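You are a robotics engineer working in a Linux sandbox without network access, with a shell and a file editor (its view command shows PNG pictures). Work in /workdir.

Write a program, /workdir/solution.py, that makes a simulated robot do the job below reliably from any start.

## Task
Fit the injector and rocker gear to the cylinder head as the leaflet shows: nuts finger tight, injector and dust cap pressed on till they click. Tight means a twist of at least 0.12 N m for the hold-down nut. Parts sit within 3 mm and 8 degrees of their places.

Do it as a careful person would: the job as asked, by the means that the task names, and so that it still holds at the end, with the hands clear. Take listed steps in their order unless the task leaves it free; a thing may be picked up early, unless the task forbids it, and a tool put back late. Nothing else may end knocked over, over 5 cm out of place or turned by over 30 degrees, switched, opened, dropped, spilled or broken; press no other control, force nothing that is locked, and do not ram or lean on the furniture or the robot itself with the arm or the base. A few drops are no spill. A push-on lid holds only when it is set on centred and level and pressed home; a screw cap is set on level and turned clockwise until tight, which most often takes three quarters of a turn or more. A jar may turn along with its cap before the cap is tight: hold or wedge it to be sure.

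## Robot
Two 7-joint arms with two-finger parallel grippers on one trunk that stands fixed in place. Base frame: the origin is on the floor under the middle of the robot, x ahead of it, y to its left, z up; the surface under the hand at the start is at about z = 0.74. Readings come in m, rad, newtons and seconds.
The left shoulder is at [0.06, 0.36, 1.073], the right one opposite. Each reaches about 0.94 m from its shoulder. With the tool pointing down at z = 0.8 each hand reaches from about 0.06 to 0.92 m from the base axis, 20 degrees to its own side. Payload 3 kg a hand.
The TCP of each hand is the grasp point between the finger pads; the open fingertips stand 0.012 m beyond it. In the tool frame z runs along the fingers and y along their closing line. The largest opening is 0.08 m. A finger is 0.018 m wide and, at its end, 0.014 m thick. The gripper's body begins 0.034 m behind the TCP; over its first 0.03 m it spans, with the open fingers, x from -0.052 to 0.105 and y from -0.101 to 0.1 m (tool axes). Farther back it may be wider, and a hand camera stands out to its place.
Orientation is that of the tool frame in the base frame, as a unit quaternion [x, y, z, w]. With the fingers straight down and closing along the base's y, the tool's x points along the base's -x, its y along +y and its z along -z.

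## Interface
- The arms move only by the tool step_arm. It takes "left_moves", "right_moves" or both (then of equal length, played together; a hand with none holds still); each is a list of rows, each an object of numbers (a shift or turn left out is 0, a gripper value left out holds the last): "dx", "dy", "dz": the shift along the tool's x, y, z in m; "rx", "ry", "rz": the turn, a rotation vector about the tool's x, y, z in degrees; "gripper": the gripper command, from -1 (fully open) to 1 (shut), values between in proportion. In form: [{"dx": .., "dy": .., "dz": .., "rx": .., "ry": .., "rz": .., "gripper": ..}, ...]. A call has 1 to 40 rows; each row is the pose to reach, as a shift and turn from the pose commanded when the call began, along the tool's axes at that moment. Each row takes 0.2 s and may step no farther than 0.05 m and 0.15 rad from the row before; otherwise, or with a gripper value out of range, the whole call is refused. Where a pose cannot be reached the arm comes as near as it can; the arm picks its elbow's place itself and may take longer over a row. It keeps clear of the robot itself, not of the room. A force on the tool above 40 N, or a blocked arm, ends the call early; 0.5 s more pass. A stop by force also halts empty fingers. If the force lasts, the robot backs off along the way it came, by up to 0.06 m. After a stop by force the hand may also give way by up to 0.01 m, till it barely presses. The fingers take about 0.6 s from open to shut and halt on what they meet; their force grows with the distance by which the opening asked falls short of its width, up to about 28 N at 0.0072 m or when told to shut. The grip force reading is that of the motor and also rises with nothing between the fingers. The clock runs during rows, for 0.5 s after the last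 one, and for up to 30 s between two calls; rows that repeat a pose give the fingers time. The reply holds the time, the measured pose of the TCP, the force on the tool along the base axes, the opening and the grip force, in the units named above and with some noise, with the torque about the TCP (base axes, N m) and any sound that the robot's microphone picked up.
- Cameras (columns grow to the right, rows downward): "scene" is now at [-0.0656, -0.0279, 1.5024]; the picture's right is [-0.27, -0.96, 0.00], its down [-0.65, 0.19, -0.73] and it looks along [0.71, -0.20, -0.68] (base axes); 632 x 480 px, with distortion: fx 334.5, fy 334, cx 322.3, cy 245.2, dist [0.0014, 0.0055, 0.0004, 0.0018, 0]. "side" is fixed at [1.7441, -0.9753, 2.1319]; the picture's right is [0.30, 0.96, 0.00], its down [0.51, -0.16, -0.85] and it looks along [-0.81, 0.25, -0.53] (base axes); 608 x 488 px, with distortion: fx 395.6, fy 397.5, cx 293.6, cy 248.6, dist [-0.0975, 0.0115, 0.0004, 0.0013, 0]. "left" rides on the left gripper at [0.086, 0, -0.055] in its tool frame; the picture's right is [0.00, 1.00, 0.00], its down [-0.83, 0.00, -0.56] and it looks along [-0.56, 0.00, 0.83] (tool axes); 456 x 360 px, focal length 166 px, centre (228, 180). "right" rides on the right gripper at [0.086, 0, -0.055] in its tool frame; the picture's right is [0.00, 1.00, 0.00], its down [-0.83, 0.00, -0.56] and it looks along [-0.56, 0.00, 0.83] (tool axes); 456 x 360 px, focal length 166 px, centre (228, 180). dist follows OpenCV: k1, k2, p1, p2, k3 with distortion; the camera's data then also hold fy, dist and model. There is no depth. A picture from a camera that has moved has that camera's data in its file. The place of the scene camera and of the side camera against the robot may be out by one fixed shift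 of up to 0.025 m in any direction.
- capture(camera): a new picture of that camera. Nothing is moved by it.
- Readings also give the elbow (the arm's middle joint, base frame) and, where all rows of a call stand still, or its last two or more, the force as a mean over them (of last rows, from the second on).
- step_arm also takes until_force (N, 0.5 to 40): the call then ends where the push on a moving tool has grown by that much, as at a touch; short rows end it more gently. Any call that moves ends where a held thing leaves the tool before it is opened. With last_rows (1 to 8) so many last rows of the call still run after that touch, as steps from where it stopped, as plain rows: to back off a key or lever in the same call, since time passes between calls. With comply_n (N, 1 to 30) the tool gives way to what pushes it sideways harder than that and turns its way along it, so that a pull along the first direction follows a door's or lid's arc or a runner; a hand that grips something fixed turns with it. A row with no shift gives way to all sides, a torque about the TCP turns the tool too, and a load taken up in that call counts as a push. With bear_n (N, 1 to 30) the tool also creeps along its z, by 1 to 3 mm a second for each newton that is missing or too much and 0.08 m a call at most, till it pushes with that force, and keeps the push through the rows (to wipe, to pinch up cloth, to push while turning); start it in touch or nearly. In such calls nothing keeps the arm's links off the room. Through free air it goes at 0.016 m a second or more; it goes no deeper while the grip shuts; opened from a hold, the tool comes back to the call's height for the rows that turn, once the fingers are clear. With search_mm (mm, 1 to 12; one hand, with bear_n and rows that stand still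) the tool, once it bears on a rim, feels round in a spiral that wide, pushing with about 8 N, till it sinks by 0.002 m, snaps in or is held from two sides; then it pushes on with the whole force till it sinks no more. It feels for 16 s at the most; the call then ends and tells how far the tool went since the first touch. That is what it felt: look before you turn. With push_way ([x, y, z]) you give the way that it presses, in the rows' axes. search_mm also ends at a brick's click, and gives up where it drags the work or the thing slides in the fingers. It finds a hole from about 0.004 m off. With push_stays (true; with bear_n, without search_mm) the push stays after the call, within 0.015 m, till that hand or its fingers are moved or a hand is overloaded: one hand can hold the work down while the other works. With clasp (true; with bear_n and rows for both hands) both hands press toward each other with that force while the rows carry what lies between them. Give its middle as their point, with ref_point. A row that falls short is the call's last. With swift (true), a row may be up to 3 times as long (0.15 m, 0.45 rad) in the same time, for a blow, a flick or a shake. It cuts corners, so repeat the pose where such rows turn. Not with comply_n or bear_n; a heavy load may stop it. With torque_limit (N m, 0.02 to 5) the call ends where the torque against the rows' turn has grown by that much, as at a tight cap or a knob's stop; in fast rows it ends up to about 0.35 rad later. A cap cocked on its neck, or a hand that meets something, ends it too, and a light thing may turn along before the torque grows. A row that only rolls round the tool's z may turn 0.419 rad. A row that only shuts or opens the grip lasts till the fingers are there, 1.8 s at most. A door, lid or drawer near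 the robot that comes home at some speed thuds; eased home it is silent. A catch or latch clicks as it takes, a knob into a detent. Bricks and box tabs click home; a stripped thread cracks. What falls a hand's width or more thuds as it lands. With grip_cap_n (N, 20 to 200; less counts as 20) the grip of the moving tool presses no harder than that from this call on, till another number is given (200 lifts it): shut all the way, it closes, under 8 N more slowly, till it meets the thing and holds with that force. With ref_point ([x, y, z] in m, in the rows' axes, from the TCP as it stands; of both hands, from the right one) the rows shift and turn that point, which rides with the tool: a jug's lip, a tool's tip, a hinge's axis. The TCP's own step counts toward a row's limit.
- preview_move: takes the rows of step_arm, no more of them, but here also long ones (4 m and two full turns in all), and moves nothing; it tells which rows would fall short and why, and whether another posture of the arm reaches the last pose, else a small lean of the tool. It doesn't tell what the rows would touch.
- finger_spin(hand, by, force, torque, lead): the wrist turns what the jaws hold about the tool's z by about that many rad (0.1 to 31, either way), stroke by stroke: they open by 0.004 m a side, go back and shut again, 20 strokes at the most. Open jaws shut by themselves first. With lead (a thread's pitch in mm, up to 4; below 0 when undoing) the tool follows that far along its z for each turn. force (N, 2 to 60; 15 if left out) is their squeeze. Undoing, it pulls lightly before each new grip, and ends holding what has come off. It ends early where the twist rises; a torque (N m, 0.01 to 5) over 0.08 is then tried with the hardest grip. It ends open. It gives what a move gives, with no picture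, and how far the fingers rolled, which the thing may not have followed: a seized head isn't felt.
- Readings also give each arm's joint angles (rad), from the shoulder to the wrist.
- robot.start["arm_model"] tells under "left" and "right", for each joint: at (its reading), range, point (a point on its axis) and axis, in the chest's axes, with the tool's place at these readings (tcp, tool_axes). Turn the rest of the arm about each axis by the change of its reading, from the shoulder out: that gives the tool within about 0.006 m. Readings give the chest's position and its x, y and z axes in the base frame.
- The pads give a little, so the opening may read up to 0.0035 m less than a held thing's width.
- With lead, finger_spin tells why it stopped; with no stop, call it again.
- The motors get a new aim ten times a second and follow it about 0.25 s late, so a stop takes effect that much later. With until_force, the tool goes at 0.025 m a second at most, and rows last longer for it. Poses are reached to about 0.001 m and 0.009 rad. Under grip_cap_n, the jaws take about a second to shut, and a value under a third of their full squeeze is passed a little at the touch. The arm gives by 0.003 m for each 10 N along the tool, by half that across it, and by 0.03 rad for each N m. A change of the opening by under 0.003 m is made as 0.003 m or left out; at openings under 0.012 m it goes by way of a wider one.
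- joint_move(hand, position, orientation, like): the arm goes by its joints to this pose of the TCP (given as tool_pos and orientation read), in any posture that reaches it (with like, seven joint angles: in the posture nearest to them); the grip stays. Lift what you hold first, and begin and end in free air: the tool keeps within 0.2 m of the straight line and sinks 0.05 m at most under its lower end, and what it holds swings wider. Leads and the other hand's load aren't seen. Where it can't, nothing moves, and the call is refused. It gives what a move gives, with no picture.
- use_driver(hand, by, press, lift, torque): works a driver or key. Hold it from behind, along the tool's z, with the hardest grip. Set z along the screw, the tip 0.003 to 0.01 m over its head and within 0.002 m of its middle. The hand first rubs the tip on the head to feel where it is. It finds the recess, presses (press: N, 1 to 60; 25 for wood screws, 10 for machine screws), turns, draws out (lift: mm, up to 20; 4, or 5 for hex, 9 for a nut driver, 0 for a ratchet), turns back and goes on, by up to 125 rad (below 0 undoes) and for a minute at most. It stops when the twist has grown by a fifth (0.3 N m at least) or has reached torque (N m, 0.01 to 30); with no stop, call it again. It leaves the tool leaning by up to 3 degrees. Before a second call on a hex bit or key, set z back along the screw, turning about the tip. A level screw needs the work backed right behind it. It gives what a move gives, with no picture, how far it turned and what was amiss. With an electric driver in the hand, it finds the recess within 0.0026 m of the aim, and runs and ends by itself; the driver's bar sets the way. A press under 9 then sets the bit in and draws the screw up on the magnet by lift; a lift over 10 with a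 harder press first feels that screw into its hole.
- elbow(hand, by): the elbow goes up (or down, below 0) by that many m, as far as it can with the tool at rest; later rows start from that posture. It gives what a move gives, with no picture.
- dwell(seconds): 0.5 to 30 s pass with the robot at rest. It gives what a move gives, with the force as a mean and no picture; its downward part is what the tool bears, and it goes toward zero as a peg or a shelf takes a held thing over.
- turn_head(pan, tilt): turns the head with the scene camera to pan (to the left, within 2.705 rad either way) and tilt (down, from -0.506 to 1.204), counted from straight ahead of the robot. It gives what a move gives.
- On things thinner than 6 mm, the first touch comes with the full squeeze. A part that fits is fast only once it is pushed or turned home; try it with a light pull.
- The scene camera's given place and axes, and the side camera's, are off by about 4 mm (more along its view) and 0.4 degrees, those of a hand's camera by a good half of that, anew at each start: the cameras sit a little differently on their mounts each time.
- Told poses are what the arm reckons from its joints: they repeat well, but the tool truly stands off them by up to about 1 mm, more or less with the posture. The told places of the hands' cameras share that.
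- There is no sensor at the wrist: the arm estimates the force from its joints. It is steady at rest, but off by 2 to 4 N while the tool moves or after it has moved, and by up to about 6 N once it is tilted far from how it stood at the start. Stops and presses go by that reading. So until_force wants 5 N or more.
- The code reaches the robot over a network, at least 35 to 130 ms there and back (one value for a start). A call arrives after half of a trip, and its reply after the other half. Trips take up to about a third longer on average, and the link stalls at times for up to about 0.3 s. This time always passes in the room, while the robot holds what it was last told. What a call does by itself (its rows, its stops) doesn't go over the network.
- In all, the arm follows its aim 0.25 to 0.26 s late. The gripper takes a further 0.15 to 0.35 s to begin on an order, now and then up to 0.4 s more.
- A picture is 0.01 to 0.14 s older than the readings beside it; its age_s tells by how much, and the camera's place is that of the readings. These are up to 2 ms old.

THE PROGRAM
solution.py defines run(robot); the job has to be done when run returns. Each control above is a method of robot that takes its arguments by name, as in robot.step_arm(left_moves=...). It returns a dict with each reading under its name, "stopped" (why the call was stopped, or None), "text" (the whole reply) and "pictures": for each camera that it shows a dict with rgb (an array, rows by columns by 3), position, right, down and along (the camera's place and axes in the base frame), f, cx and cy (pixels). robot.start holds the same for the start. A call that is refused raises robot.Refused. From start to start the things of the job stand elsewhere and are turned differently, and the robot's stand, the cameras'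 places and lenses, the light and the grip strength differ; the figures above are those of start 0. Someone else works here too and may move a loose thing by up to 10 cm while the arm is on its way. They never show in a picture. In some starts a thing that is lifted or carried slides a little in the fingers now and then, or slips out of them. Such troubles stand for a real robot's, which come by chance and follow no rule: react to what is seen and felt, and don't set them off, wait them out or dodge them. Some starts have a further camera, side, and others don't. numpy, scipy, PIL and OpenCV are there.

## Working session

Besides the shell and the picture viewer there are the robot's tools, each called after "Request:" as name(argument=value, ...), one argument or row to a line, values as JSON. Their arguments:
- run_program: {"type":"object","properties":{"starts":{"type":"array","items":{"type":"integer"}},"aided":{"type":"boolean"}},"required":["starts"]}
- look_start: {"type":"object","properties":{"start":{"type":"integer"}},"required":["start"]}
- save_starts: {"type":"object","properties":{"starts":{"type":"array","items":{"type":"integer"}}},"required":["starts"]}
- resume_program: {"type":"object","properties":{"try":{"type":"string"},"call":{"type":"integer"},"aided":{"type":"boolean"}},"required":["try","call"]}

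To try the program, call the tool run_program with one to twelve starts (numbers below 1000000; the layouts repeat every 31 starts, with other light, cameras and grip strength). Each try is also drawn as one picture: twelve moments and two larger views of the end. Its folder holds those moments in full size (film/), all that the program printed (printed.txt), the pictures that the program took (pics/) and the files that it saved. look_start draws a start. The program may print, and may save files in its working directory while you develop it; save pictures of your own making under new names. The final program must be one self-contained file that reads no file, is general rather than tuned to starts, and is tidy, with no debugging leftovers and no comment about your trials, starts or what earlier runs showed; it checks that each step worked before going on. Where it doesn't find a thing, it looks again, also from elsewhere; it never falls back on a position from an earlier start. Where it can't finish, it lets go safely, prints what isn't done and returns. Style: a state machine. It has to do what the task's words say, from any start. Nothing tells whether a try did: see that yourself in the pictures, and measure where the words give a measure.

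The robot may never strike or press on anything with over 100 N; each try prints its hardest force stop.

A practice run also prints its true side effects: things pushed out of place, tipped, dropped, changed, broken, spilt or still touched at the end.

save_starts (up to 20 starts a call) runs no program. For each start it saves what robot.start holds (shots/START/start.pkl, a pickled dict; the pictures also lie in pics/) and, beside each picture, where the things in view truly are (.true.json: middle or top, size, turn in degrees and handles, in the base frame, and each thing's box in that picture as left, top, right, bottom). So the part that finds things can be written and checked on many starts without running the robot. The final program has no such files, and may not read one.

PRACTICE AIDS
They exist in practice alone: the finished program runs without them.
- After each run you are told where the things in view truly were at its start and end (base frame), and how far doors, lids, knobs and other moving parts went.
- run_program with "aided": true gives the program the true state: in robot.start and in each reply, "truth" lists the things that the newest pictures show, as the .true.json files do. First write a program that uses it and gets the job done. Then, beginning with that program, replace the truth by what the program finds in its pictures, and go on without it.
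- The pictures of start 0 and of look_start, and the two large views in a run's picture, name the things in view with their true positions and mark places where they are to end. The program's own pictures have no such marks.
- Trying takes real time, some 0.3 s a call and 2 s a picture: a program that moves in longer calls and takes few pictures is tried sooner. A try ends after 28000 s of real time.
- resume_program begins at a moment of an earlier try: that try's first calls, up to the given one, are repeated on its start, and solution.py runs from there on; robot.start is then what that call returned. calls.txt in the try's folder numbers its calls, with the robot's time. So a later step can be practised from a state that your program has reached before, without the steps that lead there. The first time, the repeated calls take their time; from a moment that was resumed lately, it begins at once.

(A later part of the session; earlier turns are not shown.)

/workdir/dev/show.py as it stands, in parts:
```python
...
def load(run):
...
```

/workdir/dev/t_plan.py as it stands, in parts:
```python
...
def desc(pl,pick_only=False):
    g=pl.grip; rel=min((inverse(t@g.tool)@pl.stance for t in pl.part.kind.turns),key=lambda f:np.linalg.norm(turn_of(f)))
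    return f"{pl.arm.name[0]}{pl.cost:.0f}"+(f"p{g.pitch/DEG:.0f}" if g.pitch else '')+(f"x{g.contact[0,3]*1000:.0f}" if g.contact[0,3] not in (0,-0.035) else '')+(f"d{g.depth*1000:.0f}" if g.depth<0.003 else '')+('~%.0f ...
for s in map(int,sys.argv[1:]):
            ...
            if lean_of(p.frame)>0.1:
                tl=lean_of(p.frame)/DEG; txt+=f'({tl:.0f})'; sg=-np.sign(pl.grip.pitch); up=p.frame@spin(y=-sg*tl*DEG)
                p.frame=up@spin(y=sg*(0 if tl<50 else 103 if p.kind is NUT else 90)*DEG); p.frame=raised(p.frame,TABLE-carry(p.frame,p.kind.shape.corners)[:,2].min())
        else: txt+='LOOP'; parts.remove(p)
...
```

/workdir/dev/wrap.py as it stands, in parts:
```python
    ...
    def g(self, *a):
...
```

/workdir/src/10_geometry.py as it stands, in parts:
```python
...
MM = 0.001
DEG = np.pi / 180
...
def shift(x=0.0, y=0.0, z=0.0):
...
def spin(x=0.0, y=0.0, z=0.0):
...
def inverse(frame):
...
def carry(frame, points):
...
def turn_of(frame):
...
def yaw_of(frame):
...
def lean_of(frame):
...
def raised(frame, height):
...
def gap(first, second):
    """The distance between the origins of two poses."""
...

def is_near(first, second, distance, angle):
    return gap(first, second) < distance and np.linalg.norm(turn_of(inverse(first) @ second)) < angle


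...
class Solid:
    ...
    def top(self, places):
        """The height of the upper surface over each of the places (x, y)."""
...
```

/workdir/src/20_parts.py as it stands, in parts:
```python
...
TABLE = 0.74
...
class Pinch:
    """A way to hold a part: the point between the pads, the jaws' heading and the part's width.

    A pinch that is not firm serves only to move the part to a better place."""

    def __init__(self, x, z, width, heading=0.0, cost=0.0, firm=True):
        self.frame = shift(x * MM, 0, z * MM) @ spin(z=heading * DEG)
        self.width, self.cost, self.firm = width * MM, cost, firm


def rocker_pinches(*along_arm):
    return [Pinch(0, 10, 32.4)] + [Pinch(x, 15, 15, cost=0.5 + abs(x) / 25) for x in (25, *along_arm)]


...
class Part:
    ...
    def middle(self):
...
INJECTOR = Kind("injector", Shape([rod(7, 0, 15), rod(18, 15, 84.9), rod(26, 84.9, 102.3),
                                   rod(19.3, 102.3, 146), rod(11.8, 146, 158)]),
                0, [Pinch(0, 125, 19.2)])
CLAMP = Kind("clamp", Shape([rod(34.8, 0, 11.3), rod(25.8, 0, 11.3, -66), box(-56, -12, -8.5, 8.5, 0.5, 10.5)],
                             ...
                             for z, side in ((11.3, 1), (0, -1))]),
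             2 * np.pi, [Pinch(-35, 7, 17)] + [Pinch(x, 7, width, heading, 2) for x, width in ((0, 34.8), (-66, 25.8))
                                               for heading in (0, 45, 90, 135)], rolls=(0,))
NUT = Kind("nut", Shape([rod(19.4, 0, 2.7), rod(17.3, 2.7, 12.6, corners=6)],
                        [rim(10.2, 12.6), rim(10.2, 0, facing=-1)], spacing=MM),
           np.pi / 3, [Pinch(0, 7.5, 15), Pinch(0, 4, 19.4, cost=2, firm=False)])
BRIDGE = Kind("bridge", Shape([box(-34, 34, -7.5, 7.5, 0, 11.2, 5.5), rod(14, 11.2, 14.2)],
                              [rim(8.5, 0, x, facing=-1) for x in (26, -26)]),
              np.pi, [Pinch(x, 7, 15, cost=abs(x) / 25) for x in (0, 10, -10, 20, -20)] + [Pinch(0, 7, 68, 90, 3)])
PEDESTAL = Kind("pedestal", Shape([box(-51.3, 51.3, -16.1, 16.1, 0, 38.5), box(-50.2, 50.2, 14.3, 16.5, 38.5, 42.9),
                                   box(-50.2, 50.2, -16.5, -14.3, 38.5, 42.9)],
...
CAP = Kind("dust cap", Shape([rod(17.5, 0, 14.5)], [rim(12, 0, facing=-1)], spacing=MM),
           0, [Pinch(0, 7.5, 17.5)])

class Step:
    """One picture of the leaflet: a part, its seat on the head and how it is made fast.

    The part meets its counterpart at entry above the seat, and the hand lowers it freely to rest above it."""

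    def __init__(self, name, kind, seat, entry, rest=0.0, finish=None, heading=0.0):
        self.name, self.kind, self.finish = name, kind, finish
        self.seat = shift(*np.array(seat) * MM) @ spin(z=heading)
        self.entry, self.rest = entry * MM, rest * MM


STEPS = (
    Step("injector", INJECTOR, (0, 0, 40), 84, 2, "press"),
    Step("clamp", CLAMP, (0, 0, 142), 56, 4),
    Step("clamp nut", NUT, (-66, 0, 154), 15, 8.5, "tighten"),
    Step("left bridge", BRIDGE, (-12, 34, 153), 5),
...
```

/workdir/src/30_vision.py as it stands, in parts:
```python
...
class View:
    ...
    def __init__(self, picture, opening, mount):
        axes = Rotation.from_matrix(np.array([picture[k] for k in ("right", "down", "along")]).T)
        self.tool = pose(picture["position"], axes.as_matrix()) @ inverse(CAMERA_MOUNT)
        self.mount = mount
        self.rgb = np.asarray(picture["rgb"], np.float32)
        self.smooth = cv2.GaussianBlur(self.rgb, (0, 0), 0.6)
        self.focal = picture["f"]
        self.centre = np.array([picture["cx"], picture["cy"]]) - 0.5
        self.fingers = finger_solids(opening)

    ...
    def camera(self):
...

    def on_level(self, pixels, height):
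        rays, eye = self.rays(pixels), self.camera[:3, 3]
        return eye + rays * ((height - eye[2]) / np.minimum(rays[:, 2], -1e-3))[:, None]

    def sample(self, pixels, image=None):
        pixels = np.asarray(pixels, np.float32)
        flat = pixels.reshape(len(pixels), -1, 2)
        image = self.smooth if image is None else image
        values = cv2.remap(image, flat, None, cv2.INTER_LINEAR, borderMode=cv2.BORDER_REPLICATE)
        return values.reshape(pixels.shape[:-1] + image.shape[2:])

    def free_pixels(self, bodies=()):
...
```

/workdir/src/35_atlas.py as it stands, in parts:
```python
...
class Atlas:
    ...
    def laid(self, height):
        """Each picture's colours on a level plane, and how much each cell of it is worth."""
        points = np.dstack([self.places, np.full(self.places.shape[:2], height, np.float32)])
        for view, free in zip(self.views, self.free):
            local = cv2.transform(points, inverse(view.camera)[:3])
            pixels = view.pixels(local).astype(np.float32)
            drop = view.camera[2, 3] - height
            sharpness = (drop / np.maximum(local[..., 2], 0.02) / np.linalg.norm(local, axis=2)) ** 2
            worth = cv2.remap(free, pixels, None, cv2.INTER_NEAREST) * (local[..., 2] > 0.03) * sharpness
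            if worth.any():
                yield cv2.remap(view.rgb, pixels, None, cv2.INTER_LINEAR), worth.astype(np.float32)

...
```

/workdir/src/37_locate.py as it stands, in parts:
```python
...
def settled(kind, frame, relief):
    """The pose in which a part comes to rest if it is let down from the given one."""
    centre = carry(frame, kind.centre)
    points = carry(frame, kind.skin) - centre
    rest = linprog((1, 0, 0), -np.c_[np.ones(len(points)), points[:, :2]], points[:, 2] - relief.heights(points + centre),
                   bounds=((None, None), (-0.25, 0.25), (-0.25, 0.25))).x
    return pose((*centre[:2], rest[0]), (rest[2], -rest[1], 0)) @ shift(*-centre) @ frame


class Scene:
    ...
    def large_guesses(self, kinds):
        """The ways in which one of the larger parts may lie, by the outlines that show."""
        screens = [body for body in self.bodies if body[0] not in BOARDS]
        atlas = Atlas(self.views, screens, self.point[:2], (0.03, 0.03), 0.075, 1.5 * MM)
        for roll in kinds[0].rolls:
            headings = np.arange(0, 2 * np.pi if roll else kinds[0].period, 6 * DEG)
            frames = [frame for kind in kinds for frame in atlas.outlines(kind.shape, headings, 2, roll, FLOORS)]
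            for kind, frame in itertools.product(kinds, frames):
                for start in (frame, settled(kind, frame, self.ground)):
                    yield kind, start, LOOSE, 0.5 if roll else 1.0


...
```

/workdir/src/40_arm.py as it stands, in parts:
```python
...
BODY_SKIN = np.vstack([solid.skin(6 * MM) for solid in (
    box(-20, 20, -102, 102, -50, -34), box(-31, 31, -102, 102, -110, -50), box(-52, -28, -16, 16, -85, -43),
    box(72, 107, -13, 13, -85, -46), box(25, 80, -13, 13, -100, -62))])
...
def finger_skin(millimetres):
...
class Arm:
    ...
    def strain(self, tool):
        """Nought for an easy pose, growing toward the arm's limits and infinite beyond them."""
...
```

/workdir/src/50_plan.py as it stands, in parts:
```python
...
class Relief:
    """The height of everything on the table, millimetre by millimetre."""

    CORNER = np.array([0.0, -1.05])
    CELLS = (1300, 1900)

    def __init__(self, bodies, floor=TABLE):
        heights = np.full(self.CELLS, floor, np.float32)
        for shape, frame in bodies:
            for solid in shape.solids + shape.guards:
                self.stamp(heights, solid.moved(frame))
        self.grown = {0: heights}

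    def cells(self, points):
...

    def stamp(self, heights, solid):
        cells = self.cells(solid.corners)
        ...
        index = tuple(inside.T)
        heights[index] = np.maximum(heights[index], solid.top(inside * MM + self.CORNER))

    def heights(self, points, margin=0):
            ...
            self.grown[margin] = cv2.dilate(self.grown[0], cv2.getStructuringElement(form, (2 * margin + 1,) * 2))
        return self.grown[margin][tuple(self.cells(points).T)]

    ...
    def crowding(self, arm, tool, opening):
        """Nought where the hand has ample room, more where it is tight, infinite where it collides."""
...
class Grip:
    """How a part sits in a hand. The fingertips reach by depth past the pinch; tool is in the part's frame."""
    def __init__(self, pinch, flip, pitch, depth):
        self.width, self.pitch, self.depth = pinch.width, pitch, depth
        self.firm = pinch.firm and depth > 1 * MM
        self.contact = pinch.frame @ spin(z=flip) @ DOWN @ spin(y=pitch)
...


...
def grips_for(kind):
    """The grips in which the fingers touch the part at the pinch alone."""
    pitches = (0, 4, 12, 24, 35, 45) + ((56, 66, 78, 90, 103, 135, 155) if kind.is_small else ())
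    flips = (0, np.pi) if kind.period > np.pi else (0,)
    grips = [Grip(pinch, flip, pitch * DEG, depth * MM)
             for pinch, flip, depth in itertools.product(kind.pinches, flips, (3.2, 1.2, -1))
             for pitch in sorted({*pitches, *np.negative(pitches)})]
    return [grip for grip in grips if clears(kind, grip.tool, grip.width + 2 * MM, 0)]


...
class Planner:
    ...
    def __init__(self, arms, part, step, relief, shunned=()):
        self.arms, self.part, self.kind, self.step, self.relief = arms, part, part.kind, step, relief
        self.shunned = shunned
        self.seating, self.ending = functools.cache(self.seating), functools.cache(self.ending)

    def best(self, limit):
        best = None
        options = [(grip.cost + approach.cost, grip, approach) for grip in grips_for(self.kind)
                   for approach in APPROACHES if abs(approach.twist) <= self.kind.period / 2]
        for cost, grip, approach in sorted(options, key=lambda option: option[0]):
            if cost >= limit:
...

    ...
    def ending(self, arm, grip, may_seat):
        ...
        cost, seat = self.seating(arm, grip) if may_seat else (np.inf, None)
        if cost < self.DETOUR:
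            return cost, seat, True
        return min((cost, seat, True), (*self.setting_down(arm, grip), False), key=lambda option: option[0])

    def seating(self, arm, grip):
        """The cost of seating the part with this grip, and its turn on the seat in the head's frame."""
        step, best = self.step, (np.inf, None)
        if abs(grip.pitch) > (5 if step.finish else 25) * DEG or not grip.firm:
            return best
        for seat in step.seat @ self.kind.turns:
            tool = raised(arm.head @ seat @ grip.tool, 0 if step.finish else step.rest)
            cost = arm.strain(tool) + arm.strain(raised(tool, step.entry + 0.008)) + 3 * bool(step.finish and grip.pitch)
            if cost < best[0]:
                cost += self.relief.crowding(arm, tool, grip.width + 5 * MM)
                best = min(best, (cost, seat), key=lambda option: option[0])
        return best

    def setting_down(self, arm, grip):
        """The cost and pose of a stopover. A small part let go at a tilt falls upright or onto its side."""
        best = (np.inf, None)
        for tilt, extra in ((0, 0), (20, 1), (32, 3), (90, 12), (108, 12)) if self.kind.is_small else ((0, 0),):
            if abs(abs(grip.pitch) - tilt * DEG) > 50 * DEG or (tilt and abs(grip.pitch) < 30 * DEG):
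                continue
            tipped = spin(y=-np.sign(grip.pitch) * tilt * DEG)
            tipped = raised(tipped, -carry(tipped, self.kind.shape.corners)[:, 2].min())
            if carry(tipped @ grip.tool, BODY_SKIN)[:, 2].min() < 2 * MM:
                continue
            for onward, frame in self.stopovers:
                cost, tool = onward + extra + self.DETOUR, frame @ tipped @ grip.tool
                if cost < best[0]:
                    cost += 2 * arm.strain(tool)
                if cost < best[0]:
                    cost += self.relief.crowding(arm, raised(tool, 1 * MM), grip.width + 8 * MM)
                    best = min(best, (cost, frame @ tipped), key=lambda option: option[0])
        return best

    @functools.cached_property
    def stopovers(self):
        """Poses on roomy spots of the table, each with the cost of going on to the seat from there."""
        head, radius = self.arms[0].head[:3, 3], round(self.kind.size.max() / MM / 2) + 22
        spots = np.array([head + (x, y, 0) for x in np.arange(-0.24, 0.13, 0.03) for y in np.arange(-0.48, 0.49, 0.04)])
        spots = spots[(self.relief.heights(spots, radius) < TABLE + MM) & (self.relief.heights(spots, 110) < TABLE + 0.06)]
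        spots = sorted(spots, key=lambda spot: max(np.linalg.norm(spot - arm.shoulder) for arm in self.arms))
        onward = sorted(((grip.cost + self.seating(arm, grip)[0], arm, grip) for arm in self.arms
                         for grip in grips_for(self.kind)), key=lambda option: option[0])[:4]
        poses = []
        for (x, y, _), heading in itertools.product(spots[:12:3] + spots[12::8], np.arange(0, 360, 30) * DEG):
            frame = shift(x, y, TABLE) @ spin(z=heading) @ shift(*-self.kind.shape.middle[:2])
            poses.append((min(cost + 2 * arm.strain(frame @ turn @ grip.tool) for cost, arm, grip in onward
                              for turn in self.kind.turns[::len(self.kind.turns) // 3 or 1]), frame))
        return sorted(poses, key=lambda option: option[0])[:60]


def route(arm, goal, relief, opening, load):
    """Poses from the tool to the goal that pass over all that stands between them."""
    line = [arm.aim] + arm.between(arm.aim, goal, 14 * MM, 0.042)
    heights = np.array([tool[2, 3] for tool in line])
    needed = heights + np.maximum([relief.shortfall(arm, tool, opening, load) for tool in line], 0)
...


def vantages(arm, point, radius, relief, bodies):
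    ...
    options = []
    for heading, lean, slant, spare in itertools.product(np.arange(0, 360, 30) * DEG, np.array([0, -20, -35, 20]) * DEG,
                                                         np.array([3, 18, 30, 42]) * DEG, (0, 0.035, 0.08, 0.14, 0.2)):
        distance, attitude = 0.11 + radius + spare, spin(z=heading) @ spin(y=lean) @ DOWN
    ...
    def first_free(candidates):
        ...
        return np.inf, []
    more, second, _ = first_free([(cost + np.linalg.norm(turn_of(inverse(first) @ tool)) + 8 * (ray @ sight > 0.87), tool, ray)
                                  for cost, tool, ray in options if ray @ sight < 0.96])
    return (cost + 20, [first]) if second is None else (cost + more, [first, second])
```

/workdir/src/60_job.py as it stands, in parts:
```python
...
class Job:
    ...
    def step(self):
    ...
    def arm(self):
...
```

```bash
cd /workdir; grep -h "^  check" runs/018_start*/log.txt | sed 's/ at \[[^]]*\]//; s/v\[[0-9]*\] //' | sort | cut -c1-150; grep -h "finger" runs/018_start34/log.txt | cut -c1-330 | head -8
```

```text
  check bridge sup 0.41 moved [-0.1  0.3 -2.4][-0.3  0.2  0.8] lean 0 err [-0.3 -0.1  0.9] true tilt 0 yaw -90.0
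  check bridge sup 0.47 moved [0.  0.5 0.6][-0.6 -0.5 -0.9] lean 1 err [-0.1 -0.1  0.6] true tilt 0 yaw 90.0
  check bridge sup 0.48 moved [-0.2  0.   0.1][ 0.1 -0.5 -0.9] lean 0 err [ 0.2 -0.3 -0.3] true tilt 0 yaw 89.0
  check bridge sup 0.51 moved [-0.2 -0.1  0.2][ 0.1 -0.4  0. ] lean 0 err [0.3 0.7 0. ] true tilt 0 yaw -91.0
  check bridge sup 0.54 moved [0.1 0.5 0.6][-0.5  0.   0.3] lean 0 err [-0.4 -0.4  1.7] true tilt 0 yaw 90.0
  check bridge sup 0.57 moved [-0.1  0.1 -0.1][0.5 0.3 0.2] lean 1 err [-1.1  0.2 -0.8] true tilt 0 yaw -90.0
  check bridge sup 0.57 moved [-0.2 -0.  -3.9][ 0.1 -0.4 -0.6] lean 0 err [-0.1 -0.1  0.2] true tilt 0 yaw -90.0
  check bridge sup 0.58 moved [ 0.1 -0.2  0.6][0.1 0.1 0.4] lean 0 err [-0.5 -0.1  0.5] true tilt 0 yaw -90.0
  check bridge sup 0.61 moved [-0.2 -0.3 -3.7][ 0.5 -0.5 -0.2] lean 1 err [-0.1 -0.4  0.5] true tilt 0 yaw -90.0
  check bridge sup 0.64 moved [0.1 0.  0.6][ 0.  -0.4 -0.3] lean 0 err [ 0.3 -0.1  0.6] true tilt 0 yaw -91.0
  check clamp sup 0.35 moved [ 0.1  0.1 -0.1][0.1 0.2 0.4] lean 0 err [-0.5 -0.7 -0.7] true tilt 0 yaw -90.0
  check clamp sup 0.44 moved [ 0.3 -0.2  0.8][ 0.1  0.5 -0.9] lean 1 err [-0.8  0.6  0. ] true tilt 0 yaw -91.0
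  check clamp sup 0.50 moved [-0.1 -0.2  0.7][ 0.1 -0.1 -0.6] lean 0 err [ 0.2  0.6 -0.7] true tilt 0 yaw -90.0
  check clamp sup 0.54 moved [0.1 0.  0.7][ 0.1  0.2 -0.2] lean 0 err [ 0.3  0.4 -0.4] true tilt 0 yaw -90.0
  check clamp sup 0.56 moved [ 0.1 -0.2  0.4][0.5 0.5 0.4] lean 1 err [ 0.3 -0.5  1.4] true tilt 0 yaw -90.0
  check clamp sup 0.56 moved [ 0.4  0.1 -0.2][-0.   0.3  0.1] lean 0 err [-1.2 -0.3 -2.2] true tilt 0 yaw -90.0
  check clamp sup 0.59 moved [-0.1 -0.1  0.9][ 0.4 -0.5 -0.3] lean 1 err [-0.6  0.1 -1. ] true tilt 0 yaw -90.0
  check clamp sup 0.60 moved [ 0.4 -0.2 -3.2][ 0.2 -0.1 -0.5] lean 0 err [-0.2 -0.6  0.4] true tilt 0 yaw -90.0
  check clamp sup 0.60 moved [0.1 0.1 0.6][ 0.4 -0.6  0.4] lean 1 err [-0.2 -0.  -0.4] true tilt 0 yaw -90.0
  check dust cap sup 0.76 moved [-0.1 -0.  -2.9][-0.1 -0.4 -2.6] lean 0 err [-0.2  0.4 -0.9] true tilt 0 yaw 49.0
  check injector sup 0.44 moved [ 0.  -0.1 -0. ][ 0.1 -0.4 -1.5] lean 1 err [-0.3 -0.1 -0.9] true tilt 0 yaw -105.0
  check injector sup 0.44 moved [-0.  0.  1.][-0.2 -0.6 -1.5] lean 1 err [-0.9 -0.3  0.4] true tilt 0 yaw -120.0
  check injector sup 0.45 moved [-0.   0.1 -0.3][ 0.1 -0.4  8.3] lean 0 err [ 0.1 -0.6  0.4] true tilt 0 yaw -105.0
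  check injector sup 0.48 moved [ 0.   0.1 -0.3][ 0.  -0.3  3.3] lean 0 err [ 0.2  0.7 -1.2] true tilt 0 yaw -120.0
  check injector sup 0.49 moved [ 0.   0.1 -0.1][ 0.1 -0.4 -4.2] lean 0 err [ 0.3 -0.3 -0.4] true tilt 0 yaw -120.0
  check injector sup 0.51 moved [0.1 0.  0. ][-0.1 -0.4 -1.6] lean 0 err [-0.   1.3 -1. ] true tilt 0 yaw -120.0
  check injector sup 0.52 moved [-0.   0.2  0.5][ 0.  -0.6  3.3] lean 1 err [-0.7  0.1  0.4] true tilt 0 yaw -105.0
  check injector sup 0.55 moved [0.  0.1 0.3][ 0.  -0.6  0.7] lean 1 err [-0.7  0.7 -0.9] true tilt 0 yaw -120.0
  check injector sup 0.60 moved [0.  0.1 0.2][ 0.  -0.5 -1.2] lean 0 err [-0.8  0.8 -1.5] true tilt 0 yaw -120.0
  check long rocker sup 0.67 moved [-0.6  0.1 -0. ][ 0.1 -0.5 -0.1] lean 1 err [-0.9  0.2 -1.1] true tilt 0 yaw -90.0
  check nut sup 0.45 moved [0.  0.  0.7][-0.1  0.1 -4. ] lean 0 err [-0.  -0.1  1.9] true tilt 0 yaw 129.0
  check nut sup 0.47 moved [0.2 0.1 0.7][-0.3  0.1 -8.3] lean 0 err [-1.   0.4 -0.1] true tilt 0 yaw 13.0
  check nut sup 0.50 moved [ 0.4  0.  -0. ][-0.1  0.4 -8.2] lean 0 err [-0.7 -0.6 -0.2] true tilt 0 yaw 19.0
  check nut sup 0.54 moved [0.  0.1 0.1][ -0.2   0.2 -18. ] lean 0 err [ 0.2  0.7 -0.7] true tilt 0 yaw -49.0
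  check nut sup 0.62 moved [-0.1 -0.1  0.2][ -0.2  -0.2 -16.2] lean 0 err [-0.3 -0.3  0.1] true tilt 0 yaw 12.0
  check nut sup 0.64 moved [-0.1 -0.1  0.2][  0.3   0.2 -13.3] lean 0 err [-0.8 -0.7 -1.2] true tilt 0 yaw -165.0
  check nut sup 0.69 moved [-0.1 -0.1 -3. ][ -0.3  -0.2 -13.3] lean 0 err [-0.2  0.1 -0.2] true tilt 0 yaw 135.0
  check nut sup 0.70 moved [ 0.1 -0.   1.1][  0.2  -0.3 -15. ] lean 0 err [-0.4  0.3 -0.3] true tilt 0 yaw 135.0
  check pedestal sup 0.46 moved [-0.7  0.1  2. ][ 0.2 -1.  -0.5] lean 1 err [-0.9  0.2  1.3] true tilt 0 yaw 89.0
  check pedestal sup 0.57 moved [-0.1 -0.1 -6.2][-0.8  0.5 -0.2] lean 1 err [-0.1 -0.6  0.5] true tilt 0 yaw -90.0
  check pedestal sup 0.63 moved [ 0.1 -0.  -2.7][-0.5  0.5 -0. ] lean 1 err [-0.5 -0.5  1.1] true tilt 0 yaw -90.0
  check short rocker sup 0.61 moved [ 0.1  0.  -0.3][-0.   0.5 -0.1] lean 0 err [-0.3 -0.1 -0.2] true tilt 0 yaw -90.0
  #224 t=397 finger l n=0 {'by': 12, 'torque': 0.2} pos=[573.8  -9.9 913.6] F=[-2.4, 0.2, 0.8] w=24.8 g=0.1 h=6.5 fingers rolled: 12.008 | strokes: 5
  #228 t=445 finger l n=0 {'by': 12, 'torque': 0.2} pos=[573.3 -10.  910.8] F=[-1.2, -1.0, 0.6] w=27.6 g=0.1 h=3.6 fingers rolled: 12.008 | strokes: 5
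  #231 t=491 finger l n=0 {'by': 12, 'torque': 0.2} pos=[572.7 -10.3 908.3] F=[-2.1, -0.5, -1.4] w=24.8 g=0.1 h=1.2 fingers rolled: 12.008 | strokes: 5
  #235 t=566 finger l n=0 {'by': 12, 'torque': 0.2} pos=[572.7 -10.5 909.8] F=[-1.1, 0.1, 0.5] w=27.5 g=0.1 h=2.7 fingers rolled: 6.144 | strokes: 10 | stopped: the twist at the wrist rose to the torque asked for
  EXC Setback('the long rocker is not in the fingers')
  #471 t=1048 finger l n=0 {'by': 12, 'torque': 0.2} pos=[715.4  23.5 944.4] F=[-2.3, -1.9, 0.0] w=24.8 g=0.0 h=6.4 fingers rolled: 12.008 | strokes: 5
  #476 t=1097 finger l n=0 {'by': 12, 'torque': 0.2} pos=[715.2  23.6 940.9] F=[-0.8, -1.1, -0.4] w=27.7 g=0.0 h=2.9 fingers rolled: 12.008 | strokes: 5
  #480 t=1144 finger l n=0 {'by': 12, 'torque': 0.2} pos=[715.   23.7 937.8] F=[-0.4, -1.0, 0.2] w=24.8 g=0.1 h=-0.2 fingers rolled: 12.008 | strokes: 5
```

```bash
cd /workdir; ls runs/018_start34 | grep -v -e snap_ -e state_; for f in runs/018_start34/*.txt runs/018_start34/*.json; do echo $f $(wc -c < $f); done; tail -5 runs/018_start34/calls.txt | cut -c1-200; python3 - <<'EOF'
import pickle,glob
d=pickle.load(open(sorted(glob.glob('/workdir/runs/018_start34/snap_*.pkl'))[-1],'rb'))
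for t in d['truth']: print({k:v for k,v in t.items() if k not in('box','size')})
EOF
```

```text
all.txt
calls.txt
film
film.png
fits.pkl
log.txt
pics
printed.txt
solution.py
runs/018_start34/all.txt 71116
runs/018_start34/calls.txt 11337
runs/018_start34/log.txt 28534
runs/018_start34/printed.txt 92
runs/018_start34/*.json
561 1545.2 s step_arm
562 1546.4 s dwell
563 1546.6 s capture
564 1551.0 s step_arm
565 1552.4 s step_arm
{'name': 'injector clamp', 'centre': [0.61, -0.01, 0.888], 'yaw': -90.0, 'tilt': 0, 'foot_top_z': [0.882, 0.894]}
{'name': 'valve bridge', 'centre': [0.628, 0.024, 0.9], 'yaw': -91.0, 'tilt': 0, 'foot_top_z': [0.893, 0.907]}
{'name': 'long rocker arm', 'centre': [0.689, 0.024, 0.915], 'yaw': -88.0, 'tilt': 0, 'foot_top_z': [0.9, 0.93]}
{'name': 'valve bridge', 'centre': [0.652, -0.044, 0.9], 'yaw': -90.0, 'tilt': 0, 'foot_top_z': [0.893, 0.907]}
{'name': 'short rocker arm', 'centre': [0.702, -0.044, 0.915], 'yaw': -90.0, 'tilt': 0, 'foot_top_z': [0.9, 0.93]}
{'name': 'rocker pedestal', 'centre': [0.716, -0.009, 0.883], 'yaw': -90.0, 'tilt': 0, 'foot_top_z': [0.862, 0.905]}
{'name': 'new injector', 'centre': [0.64, -0.01, 0.859], 'yaw': -120.0, 'tilt': 0, 'foot_top_z': [0.78, 0.938]}
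{'name': 'dust cap', 'centre': [0.64, -0.01, 0.934], 'yaw': 49.0, 'tilt': 0, 'foot_top_z': [0.926, 0.941]}
{'name': 'hold-down nut', 'centre': [0.574, -0.01, 0.9], 'yaw': -165.0, 'tilt': 0, 'foot_top_z': [0.894, 0.907]}
{'name': 'hold-down nut', 'centre': [0.716, -0.044, 0.93], 'yaw': 135.0, 'tilt': 0, 'foot_top_z': [0.924, 0.937]}
{'name': 'hold-down nut', 'centre': [0.716, 0.024, 0.93], 'yaw': 135.0, 'tilt': 0, 'foot_top_z': [0.924, 0.937]}
{'name': 'head kit board', 'centre': [0.646, 0.242, 0.788], 'yaw': -91.0, 'tilt': 0, 'foot_top_z': [0.74, 0.836]}
{'name': 'head kit board', 'centre': [0.673, -0.266, 0.749], 'yaw': -92.0, 'tilt': 0, 'foot_top_z': [0.74, 0.758]}
{'name': 'leaflet', 'centre': [0.95, 0.28, 0.873], 'yaw': -89.0, 'tilt': 0, 'foot_top_z': [0.74, 1.005]}bash: runs/018_start34/*.json: No such file or directory
```

```bash
cd /workdir; cp -r src /tmp/src_ctx5; python3 - <<'EOF'
import re
def sub(path, old, new, count=1):
    s=open(path).read(); assert s.count(old)>=1, (path, old); open(path,'w').write(s.replace(old,new,count))

# ---- parts
sub('src/20_parts.py', '''    A pinch that is not firm serves only to move the part to a better place."""

    def __init__(self, x, z, width, heading=0.0, cost=0.0, firm=True):
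        self.frame = shift(x * MM, 0, z * MM) @ spin(z=heading * DEG)
        self.width, self.cost, self.firm = width * MM, cost, firm


def rocker_pinches(*along_arm):
    return [Pinch(0, 10, 32.4)] + [Pinch(x, 15, 15, cost=0.5 + abs(x) / 25) for x in (25, *along_arm)]
''', '''    A pinch that is not firm serves only to move the part to a better place, and one that rights it can
    stand it up again. Twist is the angle from which the shutting jaws still draw the part square."""

    def __init__(self, x, z, width, heading=0.0, cost=0.0, y=0.0, twist=60, firm=True, rights=False):
        self.frame = shift(x * MM, y * MM, z * MM) @ spin(z=heading * DEG)
        self.width, self.cost, self.twist, self.firm, self.rights = width * MM, cost, twist * DEG, firm, rights


def rocker_pinches(*along_arm):
    return ([Pinch(0, 10, 32.4, twist=15)] + [Pinch(x, 15, 15, cost=0.5 + abs(x) / 25) for x in (25, *along_arm)]
            + [Pinch(0, 10, 35, heading, 3, twist=0, firm=False) for heading in (42, -42)]
            + [Pinch(0, 12, 23.2, 90, 3, y, twist=0, firm=False, rights=True) for y in (12.8, -12.8)])
''')
sub('src/20_parts.py', '''           np.pi / 3, [Pinch(0, 7.5, 15), Pinch(0, 4, 19.4, cost=2, firm=False)])''',
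 '''           np.pi / 3, [Pinch(0, 7.5, 15, twist=30, rights=True),
                       Pinch(0, 4, 19.4, cost=2, twist=30, firm=False, rights=True)])''')
sub('src/20_parts.py', '''              np.pi, [Pinch(x, 7, 15, cost=abs(x) / 25) for x in (0, 10, -10, 20, -20)] + [Pinch(0, 7, 68, 90, 3)])''',
 '''              np.pi, [Pinch(x, 7, 15, cost=abs(x) / 25) for x in (0, 10, -10, 20, -20)]
              + [Pinch(0, 7, 68, 90, 3, twist=0, rights=True)])''')
sub('src/20_parts.py', "0, [Pinch(0, 7.5, 17.5)])", "0, [Pinch(0, 7.5, 17.5, twist=0, rights=True)])")
sub('src/20_parts.py', "0, [Pinch(0, 125, 19.2)])", "0, [Pinch(0, 125, 19.2, twist=0), Pinch(0, 136, 19.2, cost=1, twist=0)], rolls=(90,))")
sub('src/20_parts.py', '''[Pinch(-35, 7, 17)] + [Pinch(x, 7, width, heading, 2) for x, width in ((0, 34.8), (-66, 25.8))
                                               for heading in (0, 45, 90, 135)], rolls=(0,))''',
'''[Pinch(-35, 7, 17)]
             + [Pinch(x, 7, width, heading, 2, twist=0)
                for x, width in ((0, 34.8), (-66, 25.8)) for heading in range(0, 180, 30)], rolls=(0,))''')
sub('src/20_parts.py', '''    The part meets its counterpart at entry above the seat, and the hand lowers it freely to rest above it."""

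    def __init__(self, name, kind, seat, entry, rest=0.0, finish=None, heading=0.0):
        self.name, self.kind, self.finish = name, kind, finish''', '''    The part meets its counterpart at entry above the seat, and the hand lowers it freely to rest above it.
    The hand may be pitched against the part by so many degrees."""

    def __init__(self, name, kind, seat, entry, rest=0.0, finish=None, heading=0.0, pitch=25):
        self.name, self.kind, self.finish, self.pitch = name, kind, finish, pitch * DEG''')
sub('src/20_parts.py', '84, 2, "press")', '84, 2, "press", pitch=50)')
s=open('src/20_parts.py').read().replace('8.5, "tighten")','8.5, "tighten", pitch=5)'); open('src/20_parts.py','w').write(s)

# ---- vision memory
sub('src/30_vision.py', '''        self.rgb = np.asarray(picture["rgb"], np.float32)
        self.smooth = cv2.GaussianBlur(self.rgb, (0, 0), 0.6)''', '''        self.rgb = np.asarray(picture["rgb"], np.uint8)
        self.smooth = cv2.GaussianBlur(self.rgb.astype(np.float32), (0, 0), 0.6)''')
sub('src/30_vision.py', '''    def sample(self, pixels, image=None):
        pixels = np.asarray(pixels, np.float32)
        flat = pixels.reshape(len(pixels), -1, 2)
        image = self.smooth if image is None else image
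        values = cv2.remap(image, flat, None, cv2.INTER_LINEAR, borderMode=cv2.BORDER_REPLICATE)
        return values.reshape(pixels.shape[:-1] + image.shape[2:])
''', '''    def sample(self, pixels):
        return cv2.remap(self.smooth, pixels.astype(np.float32), None, cv2.INTER_LINEAR, None, cv2.BORDER_REPLICATE)
''')
sub('src/30_vision.py', '''    def on_level(self, pixels, height):
        rays, eye = self.rays(pixels), self.camera[:3, 3]
        return eye + rays * ((height - eye[2]) / np.minimum(rays[:, 2], -1e-3))[:, None]

''', '')
sub('src/35_atlas.py', "yield cv2.remap(view.rgb, pixels, None, cv2.INTER_LINEAR), worth.astype(np.float32)",
    "yield cv2.remap(view.rgb, pixels, None, cv2.INTER_LINEAR).astype(np.float32), worth.astype(np.float32)")

# ---- locate
sub('src/37_locate.py', "self.point[:2], (0.03, 0.03), 0.075, 1.5 * MM)", "self.point[:2], (0.03, 0.03), 0.085, 1.5 * MM)")
sub('src/37_locate.py', '''    rest = linprog((1, 0, 0), -np.c_[np.ones(len(points)), points[:, :2]], points[:, 2] - relief.heights(points + centre),
                   bounds=((None, None), (-0.25, 0.25), (-0.25, 0.25))).x''', '''    clearances = points[:, 2] - relief.heights(points + centre)
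    rest = linprog((1, 0, 0), -np.c_[np.ones(len(points)), points[:, :2]], clearances,
                   bounds=((None, None), (-0.25, 0.25), (-0.25, 0.25))).x''')

# ---- plan
sub('src/50_plan.py', '''    CORNER = np.array([0.0, -1.05])
    CELLS = (1300, 1900)

    def __init__(self, bodies, floor=TABLE):
        heights = np.full(self.CELLS, floor, np.float32)''', '''    CORNER, CELLS, STEP = np.array([0.1, -0.9]), (1150, 1650), 0.1 * MM

    def __init__(self, bodies, floor=TABLE):
        heights = np.full(self.CELLS, round(floor / self.STEP), np.int16)''')
sub('src/50_plan.py', "solid.top(inside * MM + self.CORNER))", "np.round(solid.top(inside * MM + self.CORNER) / self.STEP))")
sub('src/50_plan.py', "return self.grown[margin][tuple(self.cells(points).T)]", "return self.grown[margin][tuple(self.cells(points).T)] * self.STEP")
sub('src/50_plan.py', "        self.width, self.pitch, self.depth = pinch.width, pitch, depth\n", "        self.pinch, self.width, self.pitch, self.depth = pinch, pinch.width, pitch, depth\n")
sub('src/50_plan.py', '''    pitches = (0, 4, 12, 24, 35, 45) + ((56, 66, 78, 90, 103, 135, 155) if kind.is_small else ())
    flips = (0, np.pi) if kind.period > np.pi else (0,)
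    grips = [Grip(pinch, flip, pitch * DEG, depth * MM)
             for pinch, flip, depth in itertools.product(kind.pinches, flips, (3.2, 1.2, -1))
             for pitch in sorted({*pitches, *np.negative(pitches)})]''', '''    pitches = np.array([0, 4, 12, 24, 35, 45, 56, 66, 78, 90, 103, 135, 155])
    flips = (0, np.pi) if kind.period > np.pi else (0,)
    grips = [Grip(pinch, flip, pitch * DEG, depth * MM)
             for pinch, flip, depth in itertools.product(kind.pinches, flips, (3.2, 1.2, -1))
             for pitch in np.union1d(pitches, -pitches) if pinch.rights or abs(pitch) < 50]''')
sub('src/50_plan.py', '''        self.shunned = shunned
        self.seating, self.ending = functools.cache(self.seating), functools.cache(self.ending)
''', '''        self.shunned, self.seatings, self.set_downs = shunned, {}, {}
''')
sub('src/50_plan.py', "if abs(approach.twist) <= self.kind.period / 2]", "if abs(approach.twist) <= grip.pinch.twist]")
sub('src/50_plan.py', '''        if cost < self.DETOUR:
            return cost, seat, True
        return min((cost, seat, True), (*self.setting_down(arm, grip), False), key=lambda option: option[0])
''', '''        if cost < self.DETOUR or self.kind is INJECTOR:
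            return cost, seat, True
        if (arm, grip) not in self.set_downs:
            self.set_downs[arm, grip] = self.setting_down(arm, grip)
        return min((cost, seat, True), (*self.set_downs[arm, grip], False), key=by_cost)
''')
sub('src/50_plan.py', '''        step, best = self.step, (np.inf, None)
        if abs(grip.pitch) > (5 if step.finish else 25) * DEG or not grip.firm:
            return best
        for seat in step.seat @ self.kind.turns:
            tool = raised(arm.head @ seat @ grip.tool, 0 if step.finish else step.rest)
            cost = arm.strain(tool) + arm.strain(raised(tool, step.entry + 0.008)) + 3 * bool(step.finish and grip.pitch)
            if cost < best[0]:
                cost += self.relief.crowding(arm, tool, grip.width + 5 * MM)
                best = min(best, (cost, seat), key=lambda option: option[0])
        return best
''', '''        step, best = self.step, self.seatings.get((arm, grip), (np.inf, None))
        if (arm, grip) in self.seatings or abs(grip.pitch) > step.pitch or not grip.firm:
            return best
        for seat in step.seat @ self.kind.turns:
            tool = raised(arm.head @ seat @ grip.tool, 0 if step.finish else step.rest)
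            cost = arm.strain(tool) + arm.strain(raised(tool, step.entry + 8 * MM))
            cost += 3 + abs(grip.pitch) / (6 * DEG) if step.finish and grip.pitch else 0
            if cost < best[0]:
                best = min(best, (cost + self.relief.crowding(arm, tool, grip.width + 5 * MM), seat), key=by_cost)
        self.seatings[arm, grip] = best
        return best
''')
s=open('src/50_plan.py').read()
a=s.index('    def setting_down(self'); b=s.index('def route(')
s=s[:a]+'''    def setting_down(self, arm, grip):
        """The cost and pose of a stopover. A part let go at a tilt falls upright, or onto its side."""
        best, axis = (np.inf, None), -np.sign(grip.pitch) * grip.contact[:3, 1]
        for tilt, extra in ((0, 0), (20, 1), (32, 3), (90, 12), (108, 12)) if grip.pinch.rights else ((0, 0),):
            if abs(abs(grip.pitch) - tilt * DEG) > 50 * DEG or (tilt and abs(grip.pitch) < 30 * DEG):
                continue
            tipped = spin(*axis * tilt * DEG)
            tipped = raised(tipped, -carry(tipped, self.kind.shape.corners)[:, 2].min())
            hand = carry(tipped @ grip.tool, np.vstack([BODY_SKIN, finger_skin(round(grip.width / MM))]))
            if hand[:, 2].min() < 1 * MM:
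                continue
            righting = grip.tool @ spin(y=np.sign(grip.pitch) * (tilt - 48) * DEG - grip.pitch)
            for onward, frame in self.stopovers:
                tool = frame @ tipped @ grip.tool
                cost = self.DETOUR + extra + (onward if tilt < 90 else 2 * arm.strain(frame @ tipped @ righting))
                if cost < best[0]:
                    cost += 2 * arm.strain(tool)
                if cost < best[0]:
                    cost += self.relief.crowding(arm, raised(tool, 1 * MM), grip.width + 8 * MM)
                    best = min(best, (cost, frame @ tipped), key=by_cost)
        return best

    @functools.cached_property
    def stopovers(self):
        """Poses on roomy spots of the table, each with the cost of going on to the seat from there."""
        head, radius = self.arms[0].head[:3, 3], round(self.kind.size.max() / MM / 2) + 22
        spots = head + list(itertools.product(np.arange(-0.24, 0.13, 0.03), np.arange(-0.48, 0.49, 0.04), [0]))
        spots = spots[(self.relief.heights(spots, radius) < TABLE + MM)
                      & (self.relief.heights(spots, 110) < TABLE + 0.06)]
        spots = sorted(spots, key=lambda spot: max(np.linalg.norm(spot - arm.shoulder) for arm in self.arms))
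        onward = sorted(((grip.cost + self.seating(arm, grip)[0], arm, grip) for arm in self.arms
                         for grip in grips_for(self.kind)), key=by_cost)[:4]
        poses = []
        for (x, y, _), heading in itertools.product(spots[:12:3] + spots[12::8], np.arange(0, 360, 30) * DEG):
            frame = shift(x, y, TABLE) @ spin(z=heading) @ shift(*-self.kind.shape.middle[:2])
            poses.append((min(cost + 2 * arm.strain(frame @ turn @ grip.tool) for cost, arm, grip in onward
                              for turn in self.kind.turns[::len(self.kind.turns) // 3 or 1]), frame))
        return sorted(poses, key=by_cost)[:60]


'''+s[b:]
s=s.replace('key=lambda option: option[0]','key=by_cost')
s=s.replace('''    for heading, lean, slant, spare in itertools.product(np.arange(0, 360, 30) * DEG, np.array([0, -20, -35, 20]) * DEG,
                                                         np.array([3, 18, 30, 42]) * DEG, (0, 0.035, 0.08, 0.14, 0.2)):''','''    headings, leans, slants = np.radians(range(0, 360, 30)), np.radians([0, -20, -35, 20]), np.radians([3, 18, 30, 42])
    for heading, lean, slant, spare in itertools.product(headings, leans, slants, (0, 0.035, 0.08, 0.14, 0.2)):''')
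s=s.replace('''    more, second, _ = first_free([(cost + np.linalg.norm(turn_of(inverse(first) @ tool)) + 8 * (ray @ sight > 0.87), tool, ray)
                                  for cost, tool, ray in options if ray @ sight < 0.96])''','''    more, second, _ = first_free([(cost + angle_between(first, tool) + 8 * (ray @ sight > 0.87), tool, ray)
                                  for cost, tool, ray in options if ray @ sight < 0.96])''')
open('src/50_plan.py','w').write(s)
sub('src/10_geometry.py','''def is_near(first, second, distance, angle):
    return gap(first, second) < distance and np.linalg.norm(turn_of(inverse(first) @ second)) < angle
''','''def angle_between(first, second):
    return np.linalg.norm(turn_of(inverse(first) @ second))


def is_near(first, second, distance, angle):
    return gap(first, second) < distance and angle_between(first, second) < angle


def by_cost(option):
    return option[0]
''')
sub('dev/t_plan.py', "tl=lean_of(p.frame)/DEG; txt+=f'({tl:.0f})'; sg=-np.sign(pl.grip.pitch); up=p.frame@spin(y=-sg*tl*DEG)\n                p.frame=up@spin(y=sg*(0 if tl<50 else 103 if p.kind is NUT else 90)*DEG);",
 "tl=lean_of(p.frame)/DEG; txt+=f'({tl:.0f})'; ax=-np.sign(pl.grip.pitch)*pl.grip.contact[:3,1]; up=p.frame@spin(*-ax*tl*DEG)\n                p.frame=up@spin(*ax*(0 if tl<50 else 103 if p.kind is NUT else 90)*DEG);")
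sub('dev/t_plan.py', '''+(f"d{g.depth''', '''+(f"h{yaw_of(g.pinch.frame)/DEG:.0f}" if abs(yaw_of(g.pinch.frame))>0.01 else '')+(f"d{g.depth''')
EOF
(python3 dev/t_plan.py 0 4 7 10 13 14 15 > /tmp/p0.txt 2>&1 &) ; timeout 560 python3 dev/t_plan.py 17 18 19 21 23 28 3 > /tmp/p1.txt 2>&1; sleep 15; cat /tmp/p0.txt /tmp/p1.txt
```

```text
0 r1 r1 r1 r1p-4x-20 r15p-24h90d1O>r1p4x20 r1 r12x25~20>r0 r0 r4~14 l5>r0 r1 (28s)
4 l7p-12 l3p-12d1 r4d1~10 r2p-4x-20 r1p4x20 r1 r4p4x25 r0 l7p-12>r0 l8p4d1>r0 r1 (12s)
7 l1 l8h30>r1 l1 r2p4x20 r8p-24x-10d1~14 r14x-10~46O>r1 r1 r2~14 r1 l6>r0 l1 (16s)
10 l0 l1 l0 r2p-4x-20 r4x-10 r1 r32p135h90d1>(108)r17p66h90d-1>(20)r1p-4 r2p4 l0 l8p12~14>r0 l0 (15s)
13 r1 r2 r0 r2p-4x-20 r1p4x20 r1 r11x-25~58O>r0 r2 r5d1~10 r9p-24d1>r0 r4d1~10 (16s)
17 r0 r2d1 r0 r1p-4x-20 r2p4x20 r5p4x10~10 r0 r7p-12x25d1 r4d1~10 r30p-103~28>(108)r16p-56d-1>(32)r0 r1 (21s)
18 l8p-12 r3 l1 r2p-4x-20 r3p4x20 r4p-4x-10 r14p12x-75>r2p-12 r2p4 r10p-4~14 l14p24d-1>r2 r0 (18s)
19 l1 l2 l1 r1p-4x-20 r1p4x20 r1 r7p-12x-50~28 r1 r5d1 r17p45d-1O>(20)r0 r0 (23s)
21 r4~10 l3p-12d1 l3~14 r2p-4x-20 r2p4x20 r1 r1p4 r11p-24x25>r0 l9p-12d1~10>r0 l10p-24d1~14>r0 l24p-90d-1>(90)r13p66>(32)r0 (21s)
23 l2 l2 r0 r1p-4x-20 r3p-12x-10 r1 r3~14 r0 l5>r0 l7p12>r0 r16p78d-1>(32)r0 (9s)
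28 l1 l1 l1 r1p-4x-20 r2p4x20 r1p-4 r2p4 r13p-12x25~14O>r1 r3 l6p4>r0 l1 (12s)
3 l0 l2 l0 r2p-4x-20 r2p4x20 r1 r11p-4x-25O>r1p-4 r1 l0 l1 l0 (9s)
```

```bash
cd /workdir; cat /tmp/p0.txt | tail -2; cat dev/t_swivel.py | head -30; cat dev/probe.py | head -60
```

```text
10 l0 l1 l0 r2p-4x-20 r4x-10 r1 r32p135h90d1>(108)r17p66h90d-1>(20)r1p-4 r2p4 l0 l8p12~14>r0 l0 (15s)
13 r1 r2 r0 r2p-4x-20 r1p4x20 r1 r11x-25~58O>r0 r2 r5d1~10 r9p-24d1>r0 r4d1~10 (16s)
exec(open('/workdir/dev/hand_map.py').read())
import re
S=pickle.load(open('/workdir/shots/0/start.pkl','rb')); M=S['arm_model']
def swivel(h,q):
    P,A,T=fk(M[h],q); sh=P[1]; el=P[3]; wr=P[5]
    u=unit(wr-sh); up=unit(UP-u*(u@UP)); side=np.cross(up,u)*(1 if h=='left' else -1)
    e=el-sh; return np.arctan2(e@side,e@up)/DEG, np.linalg.norm(wr-sh), T
def rows(run):
    for l in open(f'/workdir/runs/{run}/all.txt'):
        m=re.search(r'#(\d+) t=([\d.]+) ([lr]) n=(\d+).*q=(\[.*\])',l)
        if m: yield int(m[1]),float(m[2]),{'l':'left','r':'right'}[m[3]],int(m[4]),np.array(eval(m[5]))
if __name__=='__main__':
    for h in M: print(h,{k:np.round(v,3).tolist() for k,v in M[h].items() if k in('range','point','axis')})
    for run in sys.argv[1:]:
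        for h in ('left','right'):
            print(run,h,' '.join(f"{swivel(h,q)[0]:.0f}{'*' if q[1]<0 else ''}" for n,t,hh,k,q in rows(run) if hh==h and k>5)[:700])

def run(robot):
    job = Job(robot); JOB[0] = job; arm = job.arms[1]
    def sw():
        line = unit(arm.wrist(arm.tool) - arm.shoulder); out = np.array(arm.reading('elbow')) - arm.shoulder; out -= line * (out @ line)
        return np.arccos(np.clip(out[2] / np.linalg.norm(out) / np.sqrt(1 - line[2] ** 2), -1, 1)) / DEG
    def tell(tag): log(tag, f"t={job.link.readings['time']:.1f} sw={sw():.0f} q={arm.reading('joint angles')} off={(arm.tool[:3,3]-arm.aim[:3,3])*1000}")
    def lap():
        for x, y in SURVEY_SPOTS['right']:
            arm.move(shift(x, y, TABLE + 0.33) @ spin(z=0.6) @ DOWN)
        arm.move(shift(0.45, -0.1, TABLE + 0.33) @ spin(z=-1) @ DOWN, arm.rest)
    for k in range(4):
        lap(); tell('lap')
    arm.move(shift(0.76, -0.3, TABLE + 0.33) @ DOWN); tell('far')
    job.link.call('elbow', hand='right', by=0.4); tell('elbow')
    job.link.call('elbow', hand='right', by=-0.12); tell('elbow down')
    arm.move(arm.rest); tell('rest')
    arm.move(shift(0.76, -0.3, TABLE + 0.33) @ DOWN); tell('far')
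    job.link.call('elbow', hand='right', by=0.4); tell('elbow')
    arm.move(arm.rest); tell('rest')
    job.link.call('elbow', hand='right', by=0.4); tell('elbow')
    arm.move(shift(0.76, -0.3, TABLE + 0.33) @ DOWN); tell('far')
    job.link.call('elbow', hand='right', by=0.4); tell('elbow')
    arm.move(shift(0.8, -0.5, TABLE + 0.33) @ spin(y=-0.6) @ DOWN); tell('lean')
    job.link.call('elbow', hand='right', by=0.4); tell('elbow')
    arm.move(shift(0.5, -0.5, TABLE + 0.25) @ spin(x=-0.8) @ DOWN); tell('lean x')
    job.link.call('elbow', hand='right', by=0.4); tell('elbow')
    arm.move(arm.rest); tell('rest')
    job.link.call('joint_move', hand='right', position=arm.rest[:3,3].tolist(), orientation=[0,1,0,0], like=[-0.5,-0.5,0,2.5,0,1,0]); tell('joint')
```

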